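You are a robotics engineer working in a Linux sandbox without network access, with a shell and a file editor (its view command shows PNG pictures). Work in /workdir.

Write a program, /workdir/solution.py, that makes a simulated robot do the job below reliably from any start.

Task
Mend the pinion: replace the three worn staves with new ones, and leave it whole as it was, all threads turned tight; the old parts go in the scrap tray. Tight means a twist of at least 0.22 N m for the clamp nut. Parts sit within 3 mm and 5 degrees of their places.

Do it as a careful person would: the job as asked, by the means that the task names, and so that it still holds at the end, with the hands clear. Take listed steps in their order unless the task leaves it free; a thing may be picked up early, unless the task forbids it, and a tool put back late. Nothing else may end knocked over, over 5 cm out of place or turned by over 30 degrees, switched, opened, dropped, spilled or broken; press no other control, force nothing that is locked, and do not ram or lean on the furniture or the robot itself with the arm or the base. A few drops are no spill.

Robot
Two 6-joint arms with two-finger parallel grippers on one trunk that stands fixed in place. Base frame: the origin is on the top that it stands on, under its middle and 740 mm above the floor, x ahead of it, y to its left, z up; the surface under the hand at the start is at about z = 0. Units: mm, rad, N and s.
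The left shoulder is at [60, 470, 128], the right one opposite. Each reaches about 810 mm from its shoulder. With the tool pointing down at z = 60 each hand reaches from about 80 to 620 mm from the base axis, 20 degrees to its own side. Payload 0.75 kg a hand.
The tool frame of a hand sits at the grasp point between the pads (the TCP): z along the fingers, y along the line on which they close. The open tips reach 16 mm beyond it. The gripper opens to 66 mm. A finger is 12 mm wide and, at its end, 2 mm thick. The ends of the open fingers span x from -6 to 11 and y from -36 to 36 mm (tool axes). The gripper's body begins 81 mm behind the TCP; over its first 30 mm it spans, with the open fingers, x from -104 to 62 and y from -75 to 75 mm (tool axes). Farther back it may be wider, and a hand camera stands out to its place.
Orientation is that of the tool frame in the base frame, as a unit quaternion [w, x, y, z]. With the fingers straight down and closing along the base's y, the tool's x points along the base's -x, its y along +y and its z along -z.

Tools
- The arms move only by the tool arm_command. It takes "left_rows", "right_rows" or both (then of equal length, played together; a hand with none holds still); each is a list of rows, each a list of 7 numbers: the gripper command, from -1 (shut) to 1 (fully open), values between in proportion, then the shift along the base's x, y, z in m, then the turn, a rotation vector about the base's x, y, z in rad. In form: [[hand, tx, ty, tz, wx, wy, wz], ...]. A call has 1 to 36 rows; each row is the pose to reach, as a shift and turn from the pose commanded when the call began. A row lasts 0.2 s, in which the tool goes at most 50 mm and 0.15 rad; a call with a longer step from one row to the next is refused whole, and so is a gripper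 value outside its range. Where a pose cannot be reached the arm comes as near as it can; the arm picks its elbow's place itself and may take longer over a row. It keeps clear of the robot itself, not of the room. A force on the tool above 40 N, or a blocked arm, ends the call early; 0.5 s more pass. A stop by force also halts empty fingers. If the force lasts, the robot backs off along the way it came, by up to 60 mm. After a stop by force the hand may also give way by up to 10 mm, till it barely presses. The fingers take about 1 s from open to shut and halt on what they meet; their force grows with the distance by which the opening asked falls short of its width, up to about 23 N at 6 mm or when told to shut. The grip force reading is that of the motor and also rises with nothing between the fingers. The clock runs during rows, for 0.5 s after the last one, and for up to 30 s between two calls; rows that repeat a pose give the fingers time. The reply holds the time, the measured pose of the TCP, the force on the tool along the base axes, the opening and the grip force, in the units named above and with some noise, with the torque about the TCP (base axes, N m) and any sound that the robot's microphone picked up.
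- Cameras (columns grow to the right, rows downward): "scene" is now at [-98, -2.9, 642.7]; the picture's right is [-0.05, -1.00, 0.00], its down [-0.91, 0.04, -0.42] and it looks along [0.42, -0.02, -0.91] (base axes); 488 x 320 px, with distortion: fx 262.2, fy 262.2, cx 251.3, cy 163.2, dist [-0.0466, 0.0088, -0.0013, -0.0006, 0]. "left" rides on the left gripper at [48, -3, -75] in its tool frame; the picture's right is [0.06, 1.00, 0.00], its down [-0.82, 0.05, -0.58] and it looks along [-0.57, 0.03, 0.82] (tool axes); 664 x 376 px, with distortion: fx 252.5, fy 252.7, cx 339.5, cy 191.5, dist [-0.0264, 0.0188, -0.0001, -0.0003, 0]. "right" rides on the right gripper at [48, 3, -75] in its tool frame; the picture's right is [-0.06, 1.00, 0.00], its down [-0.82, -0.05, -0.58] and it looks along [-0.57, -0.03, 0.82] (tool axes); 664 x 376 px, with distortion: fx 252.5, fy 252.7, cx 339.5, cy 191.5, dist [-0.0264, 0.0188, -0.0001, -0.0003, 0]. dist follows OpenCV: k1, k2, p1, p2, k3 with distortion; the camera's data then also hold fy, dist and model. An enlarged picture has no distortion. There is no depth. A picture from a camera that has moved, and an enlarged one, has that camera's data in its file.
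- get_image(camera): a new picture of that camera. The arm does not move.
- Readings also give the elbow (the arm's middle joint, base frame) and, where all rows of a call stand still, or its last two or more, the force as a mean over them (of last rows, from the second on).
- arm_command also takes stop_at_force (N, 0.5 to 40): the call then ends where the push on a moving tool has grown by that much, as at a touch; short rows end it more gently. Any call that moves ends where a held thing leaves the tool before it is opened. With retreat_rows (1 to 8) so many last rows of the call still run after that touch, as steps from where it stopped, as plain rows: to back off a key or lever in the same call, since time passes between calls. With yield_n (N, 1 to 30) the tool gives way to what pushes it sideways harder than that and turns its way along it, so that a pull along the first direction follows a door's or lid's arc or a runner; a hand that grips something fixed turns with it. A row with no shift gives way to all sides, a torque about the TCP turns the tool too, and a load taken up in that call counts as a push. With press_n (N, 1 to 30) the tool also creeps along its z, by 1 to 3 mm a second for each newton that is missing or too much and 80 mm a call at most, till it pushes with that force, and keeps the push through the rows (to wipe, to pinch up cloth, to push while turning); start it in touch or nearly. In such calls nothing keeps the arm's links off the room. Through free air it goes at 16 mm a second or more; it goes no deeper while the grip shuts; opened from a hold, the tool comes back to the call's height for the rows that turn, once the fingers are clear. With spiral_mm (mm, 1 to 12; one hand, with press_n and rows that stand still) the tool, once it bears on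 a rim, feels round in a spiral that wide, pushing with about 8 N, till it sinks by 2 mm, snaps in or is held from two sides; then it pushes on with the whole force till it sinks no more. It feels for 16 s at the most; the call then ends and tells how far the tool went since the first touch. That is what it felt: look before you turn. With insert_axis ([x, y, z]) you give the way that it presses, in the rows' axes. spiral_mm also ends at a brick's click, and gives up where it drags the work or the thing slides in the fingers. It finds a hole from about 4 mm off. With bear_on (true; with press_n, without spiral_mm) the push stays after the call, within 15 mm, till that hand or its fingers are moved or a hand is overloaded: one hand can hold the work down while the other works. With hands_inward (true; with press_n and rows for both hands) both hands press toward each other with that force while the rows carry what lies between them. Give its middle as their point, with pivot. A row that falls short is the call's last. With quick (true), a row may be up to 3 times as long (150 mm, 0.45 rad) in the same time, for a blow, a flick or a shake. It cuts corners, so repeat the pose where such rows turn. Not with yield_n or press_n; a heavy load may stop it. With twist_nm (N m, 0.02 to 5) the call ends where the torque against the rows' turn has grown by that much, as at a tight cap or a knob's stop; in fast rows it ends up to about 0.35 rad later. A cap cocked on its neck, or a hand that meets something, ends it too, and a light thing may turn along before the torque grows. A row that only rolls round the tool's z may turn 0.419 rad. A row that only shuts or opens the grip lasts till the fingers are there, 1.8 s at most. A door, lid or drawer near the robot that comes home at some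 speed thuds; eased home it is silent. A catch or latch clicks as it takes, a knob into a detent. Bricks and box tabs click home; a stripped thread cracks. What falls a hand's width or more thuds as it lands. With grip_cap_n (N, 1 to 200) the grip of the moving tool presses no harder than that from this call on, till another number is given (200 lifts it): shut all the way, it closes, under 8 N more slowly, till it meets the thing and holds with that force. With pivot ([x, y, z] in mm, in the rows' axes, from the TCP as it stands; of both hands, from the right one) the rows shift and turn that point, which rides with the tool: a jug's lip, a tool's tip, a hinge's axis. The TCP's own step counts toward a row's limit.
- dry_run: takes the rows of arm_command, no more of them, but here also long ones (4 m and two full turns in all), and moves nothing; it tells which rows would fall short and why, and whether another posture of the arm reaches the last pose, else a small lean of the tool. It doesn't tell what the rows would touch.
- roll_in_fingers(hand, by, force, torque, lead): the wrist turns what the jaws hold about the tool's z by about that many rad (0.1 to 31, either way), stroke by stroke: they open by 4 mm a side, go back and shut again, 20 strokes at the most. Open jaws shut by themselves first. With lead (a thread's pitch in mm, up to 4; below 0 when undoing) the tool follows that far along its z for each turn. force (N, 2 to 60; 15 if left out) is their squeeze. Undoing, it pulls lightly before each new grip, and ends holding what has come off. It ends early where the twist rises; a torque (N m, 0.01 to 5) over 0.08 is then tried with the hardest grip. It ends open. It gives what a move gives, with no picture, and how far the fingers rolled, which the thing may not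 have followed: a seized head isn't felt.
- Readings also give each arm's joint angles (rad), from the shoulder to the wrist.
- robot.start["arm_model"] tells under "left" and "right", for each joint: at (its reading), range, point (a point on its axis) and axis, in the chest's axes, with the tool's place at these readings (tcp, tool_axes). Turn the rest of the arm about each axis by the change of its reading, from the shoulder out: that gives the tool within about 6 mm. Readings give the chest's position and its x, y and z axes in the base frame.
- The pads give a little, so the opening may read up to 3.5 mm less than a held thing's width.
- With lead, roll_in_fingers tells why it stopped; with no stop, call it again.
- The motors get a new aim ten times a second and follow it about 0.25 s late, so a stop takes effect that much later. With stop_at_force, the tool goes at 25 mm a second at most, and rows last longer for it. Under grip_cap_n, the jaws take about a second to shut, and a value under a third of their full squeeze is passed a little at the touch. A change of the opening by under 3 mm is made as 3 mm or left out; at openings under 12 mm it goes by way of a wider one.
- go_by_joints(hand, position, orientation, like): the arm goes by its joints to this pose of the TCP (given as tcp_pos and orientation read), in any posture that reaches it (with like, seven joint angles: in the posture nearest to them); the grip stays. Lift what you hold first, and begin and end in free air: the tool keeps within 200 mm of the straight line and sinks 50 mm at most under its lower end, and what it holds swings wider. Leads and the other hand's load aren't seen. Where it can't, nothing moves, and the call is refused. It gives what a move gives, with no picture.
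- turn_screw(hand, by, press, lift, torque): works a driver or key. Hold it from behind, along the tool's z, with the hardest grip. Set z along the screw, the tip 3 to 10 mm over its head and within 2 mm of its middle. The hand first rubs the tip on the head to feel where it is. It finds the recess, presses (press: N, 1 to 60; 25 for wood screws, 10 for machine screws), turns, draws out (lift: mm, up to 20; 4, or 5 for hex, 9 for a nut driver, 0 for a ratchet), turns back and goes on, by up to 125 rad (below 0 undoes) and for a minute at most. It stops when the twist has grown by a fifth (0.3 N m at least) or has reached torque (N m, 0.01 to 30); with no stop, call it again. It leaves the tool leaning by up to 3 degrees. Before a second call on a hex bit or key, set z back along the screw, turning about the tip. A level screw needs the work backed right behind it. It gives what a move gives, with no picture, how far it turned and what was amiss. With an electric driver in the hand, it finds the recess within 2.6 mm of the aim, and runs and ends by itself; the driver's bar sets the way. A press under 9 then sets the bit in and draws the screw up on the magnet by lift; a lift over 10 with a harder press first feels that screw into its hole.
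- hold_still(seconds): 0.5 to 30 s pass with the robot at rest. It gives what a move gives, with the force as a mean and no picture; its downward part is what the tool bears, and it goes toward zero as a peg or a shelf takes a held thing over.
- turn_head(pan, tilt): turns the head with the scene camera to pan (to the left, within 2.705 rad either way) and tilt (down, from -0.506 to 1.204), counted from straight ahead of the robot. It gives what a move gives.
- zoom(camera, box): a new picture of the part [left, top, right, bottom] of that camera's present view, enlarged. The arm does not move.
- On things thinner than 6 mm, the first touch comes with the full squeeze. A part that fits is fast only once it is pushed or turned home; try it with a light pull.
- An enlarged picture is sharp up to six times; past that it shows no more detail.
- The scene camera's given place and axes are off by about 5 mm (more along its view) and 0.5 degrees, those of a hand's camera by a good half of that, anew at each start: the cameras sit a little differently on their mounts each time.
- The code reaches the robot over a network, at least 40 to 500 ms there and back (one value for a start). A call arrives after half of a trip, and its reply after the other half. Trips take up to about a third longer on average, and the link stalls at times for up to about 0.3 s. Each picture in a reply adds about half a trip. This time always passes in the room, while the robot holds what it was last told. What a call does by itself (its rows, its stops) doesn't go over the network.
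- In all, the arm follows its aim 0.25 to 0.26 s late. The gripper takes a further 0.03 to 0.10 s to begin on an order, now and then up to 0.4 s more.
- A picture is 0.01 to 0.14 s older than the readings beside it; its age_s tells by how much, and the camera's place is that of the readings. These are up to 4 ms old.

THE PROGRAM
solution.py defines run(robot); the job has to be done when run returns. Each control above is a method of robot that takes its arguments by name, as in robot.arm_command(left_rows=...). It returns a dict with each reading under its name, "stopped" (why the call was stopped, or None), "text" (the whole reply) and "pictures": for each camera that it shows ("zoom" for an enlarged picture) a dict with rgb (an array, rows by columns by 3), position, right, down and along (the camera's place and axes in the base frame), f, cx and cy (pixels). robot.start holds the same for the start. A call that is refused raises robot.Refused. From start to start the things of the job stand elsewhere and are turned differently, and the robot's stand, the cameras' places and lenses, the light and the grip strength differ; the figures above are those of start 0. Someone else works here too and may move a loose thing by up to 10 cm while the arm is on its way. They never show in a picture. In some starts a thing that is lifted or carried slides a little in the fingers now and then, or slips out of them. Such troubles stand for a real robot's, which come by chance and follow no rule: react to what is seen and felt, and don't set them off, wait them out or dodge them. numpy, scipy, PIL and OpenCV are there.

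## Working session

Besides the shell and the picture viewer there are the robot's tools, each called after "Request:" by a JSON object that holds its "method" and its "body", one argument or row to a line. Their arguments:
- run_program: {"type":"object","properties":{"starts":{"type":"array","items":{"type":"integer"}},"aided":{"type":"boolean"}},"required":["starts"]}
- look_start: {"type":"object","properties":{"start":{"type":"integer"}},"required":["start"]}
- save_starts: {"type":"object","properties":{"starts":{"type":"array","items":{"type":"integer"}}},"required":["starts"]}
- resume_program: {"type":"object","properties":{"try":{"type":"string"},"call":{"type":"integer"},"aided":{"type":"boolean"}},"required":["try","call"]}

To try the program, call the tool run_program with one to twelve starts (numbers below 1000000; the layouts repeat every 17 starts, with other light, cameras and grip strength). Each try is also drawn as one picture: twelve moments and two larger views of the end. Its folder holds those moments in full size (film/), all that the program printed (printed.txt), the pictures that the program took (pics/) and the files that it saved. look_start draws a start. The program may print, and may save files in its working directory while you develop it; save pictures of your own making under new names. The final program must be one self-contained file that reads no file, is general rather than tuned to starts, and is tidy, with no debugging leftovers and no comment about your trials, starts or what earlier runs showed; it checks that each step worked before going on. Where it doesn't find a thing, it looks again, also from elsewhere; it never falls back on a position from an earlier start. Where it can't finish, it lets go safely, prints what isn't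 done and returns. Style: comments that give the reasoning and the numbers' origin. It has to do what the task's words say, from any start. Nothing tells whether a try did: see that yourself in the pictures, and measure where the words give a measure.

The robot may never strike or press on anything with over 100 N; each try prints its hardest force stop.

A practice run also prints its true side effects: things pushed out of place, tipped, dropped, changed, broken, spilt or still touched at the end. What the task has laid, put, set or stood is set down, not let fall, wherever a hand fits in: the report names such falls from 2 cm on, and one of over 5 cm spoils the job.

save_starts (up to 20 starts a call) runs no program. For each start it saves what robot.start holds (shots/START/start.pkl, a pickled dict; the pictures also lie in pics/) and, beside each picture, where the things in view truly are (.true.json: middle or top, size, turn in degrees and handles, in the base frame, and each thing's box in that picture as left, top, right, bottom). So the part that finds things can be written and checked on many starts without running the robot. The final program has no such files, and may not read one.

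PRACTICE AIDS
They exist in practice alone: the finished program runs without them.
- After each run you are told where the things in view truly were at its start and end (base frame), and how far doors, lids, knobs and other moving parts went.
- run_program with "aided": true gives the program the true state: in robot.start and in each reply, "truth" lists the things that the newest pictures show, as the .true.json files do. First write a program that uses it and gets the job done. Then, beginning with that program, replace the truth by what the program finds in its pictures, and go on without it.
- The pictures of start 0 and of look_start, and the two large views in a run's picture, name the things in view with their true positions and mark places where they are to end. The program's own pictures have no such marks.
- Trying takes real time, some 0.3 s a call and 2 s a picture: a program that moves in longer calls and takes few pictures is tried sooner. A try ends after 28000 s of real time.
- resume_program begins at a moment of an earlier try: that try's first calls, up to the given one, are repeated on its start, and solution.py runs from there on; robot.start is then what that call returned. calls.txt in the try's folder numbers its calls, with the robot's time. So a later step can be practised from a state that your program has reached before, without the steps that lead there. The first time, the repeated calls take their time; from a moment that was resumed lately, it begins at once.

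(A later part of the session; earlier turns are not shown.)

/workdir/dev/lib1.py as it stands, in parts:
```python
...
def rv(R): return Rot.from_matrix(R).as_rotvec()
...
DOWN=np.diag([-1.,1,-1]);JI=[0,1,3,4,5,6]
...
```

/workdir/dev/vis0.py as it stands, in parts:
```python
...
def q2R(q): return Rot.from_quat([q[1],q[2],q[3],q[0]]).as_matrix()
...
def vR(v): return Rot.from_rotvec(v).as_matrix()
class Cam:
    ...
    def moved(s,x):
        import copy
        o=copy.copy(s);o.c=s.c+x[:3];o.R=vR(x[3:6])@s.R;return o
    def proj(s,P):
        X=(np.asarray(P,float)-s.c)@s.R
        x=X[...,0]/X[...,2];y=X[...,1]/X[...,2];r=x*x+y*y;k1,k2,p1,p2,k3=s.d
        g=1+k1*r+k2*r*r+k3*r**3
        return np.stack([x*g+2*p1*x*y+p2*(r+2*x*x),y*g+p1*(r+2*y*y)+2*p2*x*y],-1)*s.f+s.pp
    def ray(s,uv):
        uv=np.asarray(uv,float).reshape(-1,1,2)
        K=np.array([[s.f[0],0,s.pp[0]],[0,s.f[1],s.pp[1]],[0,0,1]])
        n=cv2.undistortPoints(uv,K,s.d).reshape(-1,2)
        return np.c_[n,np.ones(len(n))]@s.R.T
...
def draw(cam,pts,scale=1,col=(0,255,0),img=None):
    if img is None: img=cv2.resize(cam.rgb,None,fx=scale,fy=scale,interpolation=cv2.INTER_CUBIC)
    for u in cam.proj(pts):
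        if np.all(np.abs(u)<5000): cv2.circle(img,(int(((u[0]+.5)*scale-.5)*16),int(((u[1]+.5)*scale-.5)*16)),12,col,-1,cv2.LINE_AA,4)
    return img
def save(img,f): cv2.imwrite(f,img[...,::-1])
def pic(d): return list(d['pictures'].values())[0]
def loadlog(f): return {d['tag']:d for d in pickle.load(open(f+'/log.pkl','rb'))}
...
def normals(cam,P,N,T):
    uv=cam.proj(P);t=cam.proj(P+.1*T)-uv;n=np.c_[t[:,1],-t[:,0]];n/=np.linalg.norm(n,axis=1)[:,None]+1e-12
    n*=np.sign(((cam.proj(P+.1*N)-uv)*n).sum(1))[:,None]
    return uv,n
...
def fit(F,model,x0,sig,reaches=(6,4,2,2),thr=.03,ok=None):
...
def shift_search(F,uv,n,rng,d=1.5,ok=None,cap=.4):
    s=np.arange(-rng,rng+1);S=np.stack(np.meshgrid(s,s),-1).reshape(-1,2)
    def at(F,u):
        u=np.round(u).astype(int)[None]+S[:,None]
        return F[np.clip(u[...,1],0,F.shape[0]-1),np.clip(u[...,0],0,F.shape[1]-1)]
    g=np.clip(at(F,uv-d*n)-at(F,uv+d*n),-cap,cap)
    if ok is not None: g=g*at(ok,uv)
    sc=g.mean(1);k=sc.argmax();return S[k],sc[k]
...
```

```bash
cd /workdir; f=$(ls -d runs/* | tail -1); cat $f/say.txt | tr -s ' '
```

```text
p [1.5, 1.5, 1.3, 1.3, 1.1, 1.1, 0.9, 0.9] 1
 after e [ 0.46 0.35 -8.85] lag [ 1.4 -14.6 -11.7 0.1 3.6 1.9] f [ 0.6 -2.1 -1.1] [-0.07 -0.02 -0.07]
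 after e [ 0.73 -0.13 -7.68] lag [ 0.8 -12.5 -10.3 1.8 5.9 -1.1] f [ 1.4 -3.7 2.7] [ 0.07 -0.04 -0.02]
 after e [ 0.88 0.67 -9.1 ] lag [ 1.2 -16.3 -10.5 3. 0.6 3.9] f [ 0.6 -1.9 -0.6] [ 0.04 -0.06 0. ]
 after e [ 0.36 -0.32 -7.54] lag [ -0.5 -11.5 -11. 2.1 7.4 -1.1] f [ 1.8 -3.2 1.5] [ 0.06 -0.04 0.04]
p [2.5, 2.5, 2.2, 2, 1.8, 1.6, 1.4, 1.2, 1, 0.8] 1
 after e [-0.44 0.3 -8.36] lag [ -0.9 -13.3 -11.7 -0.1 3.1 0.9] f [-0.2 -1.6 1.6] [0.06 0.01 0.04]
 after e [ 0.58 0.31 -8.23] lag [ 0.8 -12.6 -12.1 1.8 5.3 1.9] f [ 1.1 -3.3 0.6] [-0.03 -0.08 0.02]
 after e [ 0.15 0.87 -8.85] lag [ -0.6 -14.6 -11.7 3.1 0.7 -1.1] f [ 0.4 -1.7 -0.4] [-0.03 -0.07 0. ]
 after e [ 0.19 -0.03 -7.96] lag [ -0.6 -14.4 -9. 2.1 2.3 0.9] f [ 2. -3.1 1.8] [ 0.06 -0.04 0.02]
p [1.6, 1.4, 1.2, 1.1, 1, 0.9] 2
 before e [ -2.03 1.13 -13.38] lag [ -3.2 -21.3 -18.8 -2.2 0.4 -3.1] f [ 0.3 0.2 -2.3] [0.04 0.09 0.02]
 after e [ 0.1 0.79 -7.92] lag [ -0.3 -12.9 -10.7 2.2 0.8 0.9] f [-0.9 0.8 -1.5] [-0.06 -0.08 0.02]
 before e [ 2.21 0.95 -2.95] lag [ 3.9 -2.7 -6.5 4.8 3.9 3.9] f [ 0.6 -0.1 2.9] [-0.05 -0.05 -0.07]
 after e [ 0.95 -0.05 -7.94] lag [ 1.3 -14.8 -8.5 2. 2.9 0.9] f [ 1.4 -2.4 1.4] [ 0.08 0.03 -0.03]
 before e [-0.1 -1.69 -9.84] lag [ -2.7 -23.6 -4. 2. 0.4 5.9] f [ 1.8 -7. 1.9] [ 0.09 -0.05 -0.08]
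 after e [-0.39 0.52 -8.39] lag [ -0.6 -12.7 -12.5 0.1 3.2 -1.1] f [-0.5 -0.9 -0.2] [-0.05 -0.09 0.02]
 before e [-0.22 2.71 -7.41] lag [ 1.6 -6.1 -17.4 0.2 1.1 -6.1] f [-0.9 6.7 -2.8] [-0.08 0.03 0.06]
 after e [ 0.32 1.25 -7.83] lag [ 0.9 -12.8 -10.6 1.8 -1.2 -1.1] f [-0.3 2.3 -2.8] [-0.04 -0.13 -0.01]
m [1.5, 1.5, 1.3, 1.3, 1.1, 1.1, 0.9, 0.9] 1
 after e [-0.87 0.25 -8.87] lag [ -2.2 -15.7 -10.5 0.3 0.3 0.9] f [ 1. -0.6 -0.8] [ 0. 0.04 -0.02]
 after e [ 0.77 0.21 -8.55] lag [ 0.7 -14.6 -10.7 2.7 3.7 1.9] f [ 1.4 -1.7 0.7] [-0.01 0.05 -0.04]
 after e [-0.59 -0.14 -9.25] lag [ -1.4 -15.9 -11.4 -0.4 3.5 0.9] f [ 0.9 -2.7 1.1] [ 0.03 0.06 -0.01]
 after e [ 0.35 1.26 -7.21] lag [ 0.5 -9.6 -12.4 2.6 2.1 0.9] f [-1.4 2.2 -1. ] [ 0.07 -0.03 0. ]
m [2.5, 2.5, 2.2, 2, 1.8, 1.6, 1.4, 1.2, 1, 0.8] 1
 after e [ 0.64 1.11 -8.62] lag [ 1. -14.1 -11.6 2.9 0.4 -1.1] f [-0.1 -1.9 0.2] [ 0.02 0.02 -0.01]
 after e [ 0.06 1.48 -8.53] lag [ 1.3 -13.4 -12.2 0.1 -1.3 -1.1] f [ 0.9 0.8 -1.8] [-0.07 0.01 -0.07]
 after e [-0.32 0.53 -9.17] lag [ -0.5 -14.9 -12.5 0.1 2.2 -1.1] f [ 0.4 -0.3 -1.6] [-0.02 -0.01 -0.01]
 after e [-0.28 0.98 -8.53] lag [ -1. -13.3 -12.3 1.9 0.7 0.9] f [ 0.1 0.3 -0.8] [-0.1 0.05 0.01]
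m [1.6, 1.4, 1.2, 1.1, 1, 0.9] 2
 after e [ 0.58 -0.04 -8.12] lag [ -1.1 -14.6 -9.3 4.8 3.2 1.9] f [ 1.6 -5.1 1.4] [ 0.05 0.08 -0.03]
 after e [-0.38 1.49 -8.38] lag [ -0.8 -12.9 -12.3 2. -1.6 -1.1] f [-0.8 2.8 -1.1] [ 0.01 -0.03 0.02]
 after e [ 0.8 1.48 -8.38] lag [ 0.7 -12.8 -12.4 4.7 0.3 1.9] f [ 0.9 1.1 -1.8] [-0.03 -0.05 0. ]
 after e [-0.42 0.47 -7.99] lag [ -0.7 -12.4 -11.6 0. 2.6 -3.1] f [-1.2 1.3 -1.5] [-0.03 -0.07 0.04]
```

```bash
cd /workdir
cat > dev/a5.py <<'EOF'
import sys; sys.path.insert(0,'dev')
from vis0 import *
np.set_printoptions(linewidth=200,suppress=True,precision=2)
def toolcam(d,side):
    m=d['arm_model'][side];R=np.array(m['tool_axes']).T;p=np.array(m['tcp'])+d['chest position']
    c=Cam(d['pictures'][side]);c.c=R.T@(c.c-np.array(d[side+'_tcp_pos']));c.R=R.T@c.R;return c
if __name__=='__main__':
  for s in range(0,17,3):
    d=pickle.load(open(f'shots/{s}/start.pkl','rb'))
    for side in ('left','right'):
        c=toolcam(d,side);print(s,side,c.c,np.degrees(rv(c.R)),c.f,c.pp,c.d*100,c.rgb.shape,d['pictures']['scene']['rgb'].shape)
  d=pickle.load(open(f'shots/1/start.pkl','rb'));c=toolcam(d,'left');c.c=c.c+[2.32,-2.18,-2.05]
  for uv,y in (((262.6,136.6),-33),((265.1,159),-33),((426.2,147.8),33),((420.6,169.8),33),((200,345),-33),((480,345),33)):
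    r=c.ray(uv)[0];print(uv,c.c+r*(y-c.c[1])/r[1])
  ims=[]
  for s in (0,2,7,14):
    d=pickle.load(open(f'shots/{s}/start.pkl','rb'));ims.append(np.vstack([d['pictures'][k]['rgb'][90:270,150:530] for k in ('left','right')]))
  save(np.hstack(ims),'pics/m.png')
EOF
python3 dev/a5.py
```

```text
0 left [ 46.8   -2.63 -75.69] [-28.11 -26.46  83.71] [252.5 252.7] [339.5 191.5] [-2.64  1.88 -0.01 -0.03  0.  ] (376, 664, 3) (320, 488, 3)
0 right [ 47.88   3.06 -75.26] [-26.91 -28.53  90.3 ] [252.5 252.7] [339.5 191.5] [-2.64  1.88 -0.01 -0.03  0.  ] (376, 664, 3) (320, 488, 3)
3 left [ 47.97  -3.14 -75.65] [-28.19 -26.43  83.55] [252.5 252.7] [339.5 191.5] [-2.64  1.88 -0.01 -0.03  0.  ] (376, 664, 3) (320, 488, 3)
3 right [ 47.55   2.32 -75.02] [-26.99 -28.5   90.14] [252.5 252.7] [339.5 191.5] [-2.64  1.88 -0.01 -0.03  0.  ] (376, 664, 3) (320, 488, 3)
6 left [ 46.59  -2.86 -76.  ] [-28.01 -26.43  83.63] [252.5 252.7] [339.5 191.5] [-2.64  1.88 -0.01 -0.03  0.  ] (376, 664, 3) (320, 488, 3)
6 right [ 47.73   3.22 -74.79] [-26.82 -28.53  90.21] [252.5 252.7] [339.5 191.5] [-2.64  1.88 -0.01 -0.03  0.  ] (376, 664, 3) (320, 488, 3)
9 left [ 47.37  -3.68 -75.88] [-28.07 -26.39  83.65] [252.5 252.7] [339.5 191.5] [-2.64  1.88 -0.01 -0.03  0.  ] (376, 664, 3) (320, 488, 3)
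9 right [ 47.26   3.02 -75.27] [-26.89 -28.48  90.2 ] [252.5 252.7] [339.5 191.5] [-2.64  1.88 -0.01 -0.03  0.  ] (376, 664, 3) (320, 488, 3)
12 left [ 47.19  -2.33 -75.58] [-28.19 -26.45  83.63] [252.5 252.7] [339.5 191.5] [-2.64  1.88 -0.01 -0.03  0.  ] (376, 664, 3) (320, 488, 3)
12 right [ 47.85   2.75 -74.93] [-26.95 -28.54  90.2 ] [252.5 252.7] [339.5 191.5] [-2.64  1.88 -0.01 -0.03  0.  ] (376, 664, 3) (320, 488, 3)
15 left [ 47.13  -1.8  -75.56] [-28.01 -26.43  83.63] [252.5 252.7] [339.5 191.5] [-2.64  1.88 -0.01 -0.03  0.  ] (376, 664, 3) (320, 488, 3)
15 right [ 47.9    2.81 -75.2 ] [-26.81 -28.55  90.2 ] [252.5 252.7] [339.5 191.5] [-2.64  1.88 -0.01 -0.03  0.  ] (376, 664, 3) (320, 488, 3)
(262.6, 136.6) [  7.02 -33.    20.3 ]
(265.1, 159) [ -3.23 -33.    20.05]
(426.2, 147.8) [ 9.16 33.   13.49]
(420.6, 169.8) [-0.57 33.   12.94]
(200, 345) [-15.56 -33.   -50.15]
(480, 345) [-11.37  33.   -50.36]
```

Request:
{"method": "save_starts", "body": {
  "starts": [17,18,19,20,21,22,23,24,25,26,27,28,29,30,31,32,33]
}}

```text
shots/17: start.pkl, pics/000_scene.true.json, pics/000_right.true.json, pics/000_left.true.json
shots/18: start.pkl, pics/000_scene.true.json, pics/000_right.true.json, pics/000_left.true.json
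shots/19: start.pkl, pics/000_scene.true.json, pics/000_right.true.json, pics/000_left.true.json
shots/20: start.pkl, pics/000_scene.true.json, pics/000_right.true.json, pics/000_left.true.json
shots/21: start.pkl, pics/000_scene.true.json, pics/000_right.true.json, pics/000_left.true.json
shots/22: start.pkl, pics/000_scene.true.json, pics/000_right.true.json, pics/000_left.true.json
shots/23: start.pkl, pics/000_scene.true.json, pics/000_right.true.json, pics/000_left.true.json
shots/24: start.pkl, pics/000_scene.true.json, pics/000_right.true.json, pics/000_left.true.json
shots/25: start.pkl, pics/000_scene.true.json, pics/000_right.true.json, pics/000_left.true.json
shots/26: start.pkl, pics/000_scene.true.json, pics/000_right.true.json, pics/000_left.true.json
shots/27: start.pkl, pics/000_scene.true.json, pics/000_right.true.json, pics/000_left.true.json
shots/28: start.pkl, pics/000_scene.true.json, pics/000_right.true.json, pics/000_left.true.json
shots/29: start.pkl, pics/000_scene.true.json, pics/000_right.true.json, pics/000_left.true.json
shots/30: start.pkl, pics/000_scene.true.json, pics/000_right.true.json, pics/000_left.true.json
shots/31: start.pkl, pics/000_scene.true.json, pics/000_right.true.json, pics/000_left.true.json
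shots/32: start.pkl, pics/000_scene.true.json, pics/000_right.true.json, pics/000_left.true.json
shots/33: start.pkl, pics/000_scene.true.json, pics/000_right.true.json, pics/000_left.true.json
```

View /workdir/pics/m.png

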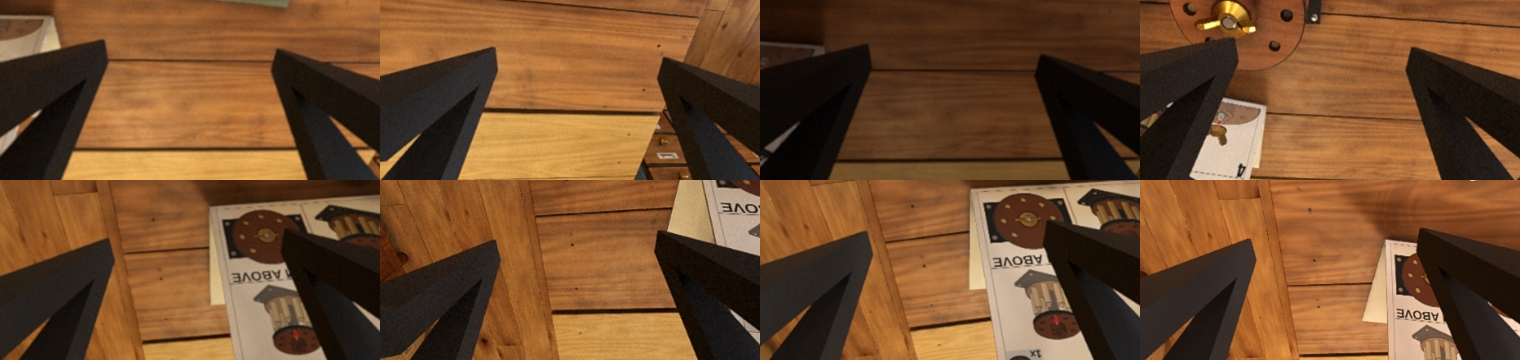

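```bash
cd /workdir; cat > dev/a6.py <<'EOF'
import sys; sys.path.insert(0,'dev')
from vis0 import *
from a5 import toolcam
np.set_printoptions(linewidth=200,suppress=True,precision=2)
# consistency of camera pose with readings in a run
log=loadlog('runs/005_start1');M={}
for side in ('left','right'):
    v=[]
    for t,d in log.items():
        if t.startswith(side) and 'arm' in d:
            c=Cam(pic(d));R=q2R(d['arm'][side+'_orientation']);v.append(np.r_[R.T@(c.c-d['arm'][side+'_tcp_pos']),np.degrees(rv(R.T@c.R))])
    print(side,np.mean(v,0),np.std(v,0));M[side]=np.mean(v,0)
def seg(A,B,N,n,a=.12,b=.88):
    t=np.linspace(a,b,n)[:,None];A=np.array(A,float);B=np.array(B,float)
    return A+(B-A)*t,np.tile(N,(n,1)),np.tile((B-A)/np.linalg.norm(B-A),(n,1))
def fing(g,w):
    xB,zB,xC,zC,sD,sA,tk,sy=g;out=[]
    for s in (-1,1):
        y=s*w/2;B=[xB,y,zB];C=[xC,y,zC];D=[xC-sD*40,y+s*sy*40,zC-40];B2=[xB,y+s*tk,zB];A=[xB+.15*40,y+s*(tk+sA*40),zB-40]
        out+=[seg(B,C,[0,s,0],8,.2,.8),seg(C,D,[0,s,0],16,.08,1),seg(B2,A,[0,-s,-1.],16,.08,.8)]
    return [np.vstack(k) for k in zip(*out)]
g=np.array([8,16.5,-2,16.5,.15,.45,1.,0]);
for it in range(3):
  X=[]
  for s in range(34):
    d=pickle.load(open(f'shots/{s}/start.pkl','rb'))
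    for side in ('left','right'):
        c=toolcam(d,side);c.c=M[side][:3];c.R=vR(np.radians(M[side][3:]));F=gaussian_filter(np.log(c.rgb[...,0]+10.),.7)
        P,N,T=fing(g,66);uv,n=normals(c,P,N,T);sh,sc=shift_search(gaussian_filter(F,1.5),uv,n,25,4,cap=.6)
        x0=np.r_[-c.R[:,:2]@sh*100/252,0,0,0,g]
        x,i=fit(F,lambda x:(c.moved(x),*fing(x[6:],66)),x0,[3,3,3,.004,.004,.004,.001,.001,1,.001,.05,.1,.001,.001],(12,8,4,3,2,2),thr=.05)
        if i['inl']>60: X.append(x)
        if it==2 and s<4: print(s,side,x,i['inl'],i['rms'])
        if s==1 and side=='left': save(draw(c.moved(x),fing(x[6:],66)[0],2),'pics/m.png')
  X=np.array(X);m=X.mean(0);print(len(X),'mean',m,np.degrees(m[3:6]),'\n sd',X.std(0),np.degrees(X.std(0)[3:6]))
  g=m[6:].copy();g[[0,2]]-=m[0];g[[1,3]]-=m[2];print(g)
EOF
python3 dev/a6.py
```

```text
left [ 48.08  -2.77 -75.84 -28.05 -26.39  83.58] [0.64 0.44 0.22 0.08 0.09 0.04]
right [ 47.87   2.95 -75.13 -26.97 -28.53  90.19] [0.29 0.26 0.14 0.07 0.08 0.05]
67 mean [-1.15 -0.38  0.49  0.    0.    0.    8.   16.5  -2.05 16.5   0.17  0.6   1.    0.  ] [0.   0.06 0.04] 
 sd [2.22 1.63 2.67 0.   0.   0.   0.   0.   0.13 0.   0.01 0.02 0.   0.  ] [0.18 0.02 0.18]
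[ 9.15 16.01 -0.9  16.01  0.17  0.6   1.    0.  ]
68 mean [ 0.19 -0.39  0.02  0.    0.    0.    9.15 16.01 -0.85 16.01  0.17  0.62  1.    0.  ] [0.   0.01 0.04] 
 sd [2.29 1.62 2.67 0.   0.   0.   0.   0.   0.13 0.   0.01 0.02 0.   0.  ] [0.17 0.02 0.19]
[ 8.96 15.99 -1.04 15.99  0.17  0.62  1.    0.  ]
0 left [-2.09  0.21  0.57  0.    0.    0.01  8.96 15.99 -0.77 15.99  0.18  0.59  1.    0.  ] 79 0.13438341474843835
0 right [ 0.65 -2.8   3.52  0.    0.    0.    8.96 15.99 -0.71 15.99  0.17  0.63  1.    0.  ] 78 0.10564526028701991
1 left [ 1.84 -1.68 -1.76  0.    0.   -0.    8.96 15.99 -1.08 15.99  0.17  0.62  1.    0.  ] 72 0.14614246090451505
1 right [ 2.02 -1.65  0.81 -0.   -0.   -0.    8.96 15.99 -1.17 15.99  0.16  0.61  1.    0.  ] 77 0.10648057828608612
2 left [ 0.96 -3.72  0.39 -0.   -0.    0.    8.96 15.99 -0.99 15.99  0.19  0.59  1.    0.  ] 65 0.1182087167897487
2 right [ 4.43 -2.66 -3.3   0.   -0.    0.    8.96 15.99 -1.08 15.99  0.16  0.59  1.    0.  ] 80 0.0940325352104845
3 left [-1.3   1.25 -0.8  -0.    0.   -0.    8.96 15.99 -1.11 15.99  0.17  0.59  1.    0.  ] 79 0.10535361786158011
3 right [-2.52 -3.71  3.07  0.01  0.    0.    8.96 15.99 -1.05 15.99  0.17  0.63  1.    0.  ] 77 0.13774187333240262
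68 mean [ 0.01 -0.39  0.    0.    0.    0.    8.96 15.99 -1.04 15.99  0.17  0.62  1.    0.  ] [0.   0.   0.04] 
 sd [2.29 1.62 2.67 0.   0.   0.   0.   0.   0.14 0.   0.01 0.02 0.   0.  ] [0.17 0.02 0.18]
[ 8.94 15.99 -1.05 15.99  0.17  0.62  1.    0.  ]
```

View /workdir/pics/m.png

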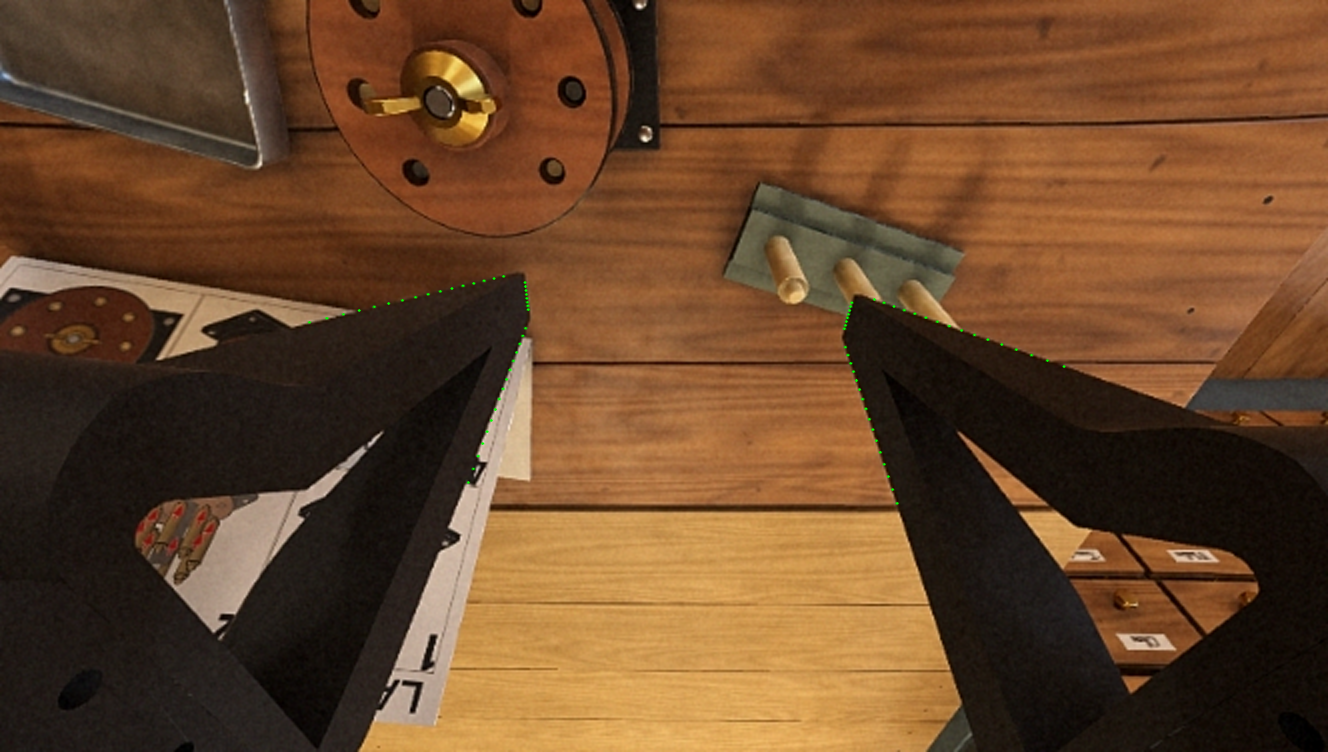

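```bash
cd /workdir
cat > dev/a7.py <<'EOF'
import sys,json; sys.path.insert(0,'dev')
from vis0 import *
np.set_printoptions(linewidth=200,suppress=True,precision=2)
def things(s):
    o={}
    for c in ('scene','left','right'):
        for t in json.load(open(f'shots/{s}/pics/000_{c}.true.json'))['things']: o[t['name']]=t
    return o
if __name__=='__main__':
  ims=[]
  for s in (0,1,2,4,7,8,12,14,15,19,23,30):
    d=pickle.load(open(f'shots/{s}/start.pkl','rb'));c=Cam(d['pictures']['scene'])
    X,Y=np.meshgrid(np.arange(600,-60,-3.),np.arange(480,-480,-3.),indexing='ij');uv=c.proj(np.stack([X,Y,0*X],-1)).astype(np.float32)
    o=cv2.remap(c.rgb,uv[...,0],uv[...,1],cv2.INTER_LINEAR);L=np.log(o+8.)
    a=L[...,0]-L[...,1];b=L[...,1]-L[...,2];m=(o.sum(-1)>0)&(X<400)&(abs(Y)<330)
    ma,mb=np.median(a[m]),np.median(b[m])
    f=np.stack([128+(a-ma)*250,128+(b-mb)*200,128+80*(L[...,0]-np.median(L[...,0][m]))],-1).clip(0,255).astype(np.uint8)
    ims.append(np.hstack([o,np.repeat(f[...,:1],3,2)]));print(s,round(ma,2),round(mb,2),end='; ')
  save(np.vstack([np.hstack(ims[i:i+3]) for i in range(0,12,3)]),'pics/m.png')
EOF
python3 dev/a7.py
```

```text
0 0.46 0.58; 1 0.49 0.57; 2 0.5 0.56; 4 0.5 0.56; 7 0.47 0.52; 8 0.53 0.6; 12 0.48 0.56; 14 0.48 0.57; 15 0.45 0.52; 19 0.47 0.56; 23 0.46 0.53; 30 0.49 0.57; 
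```

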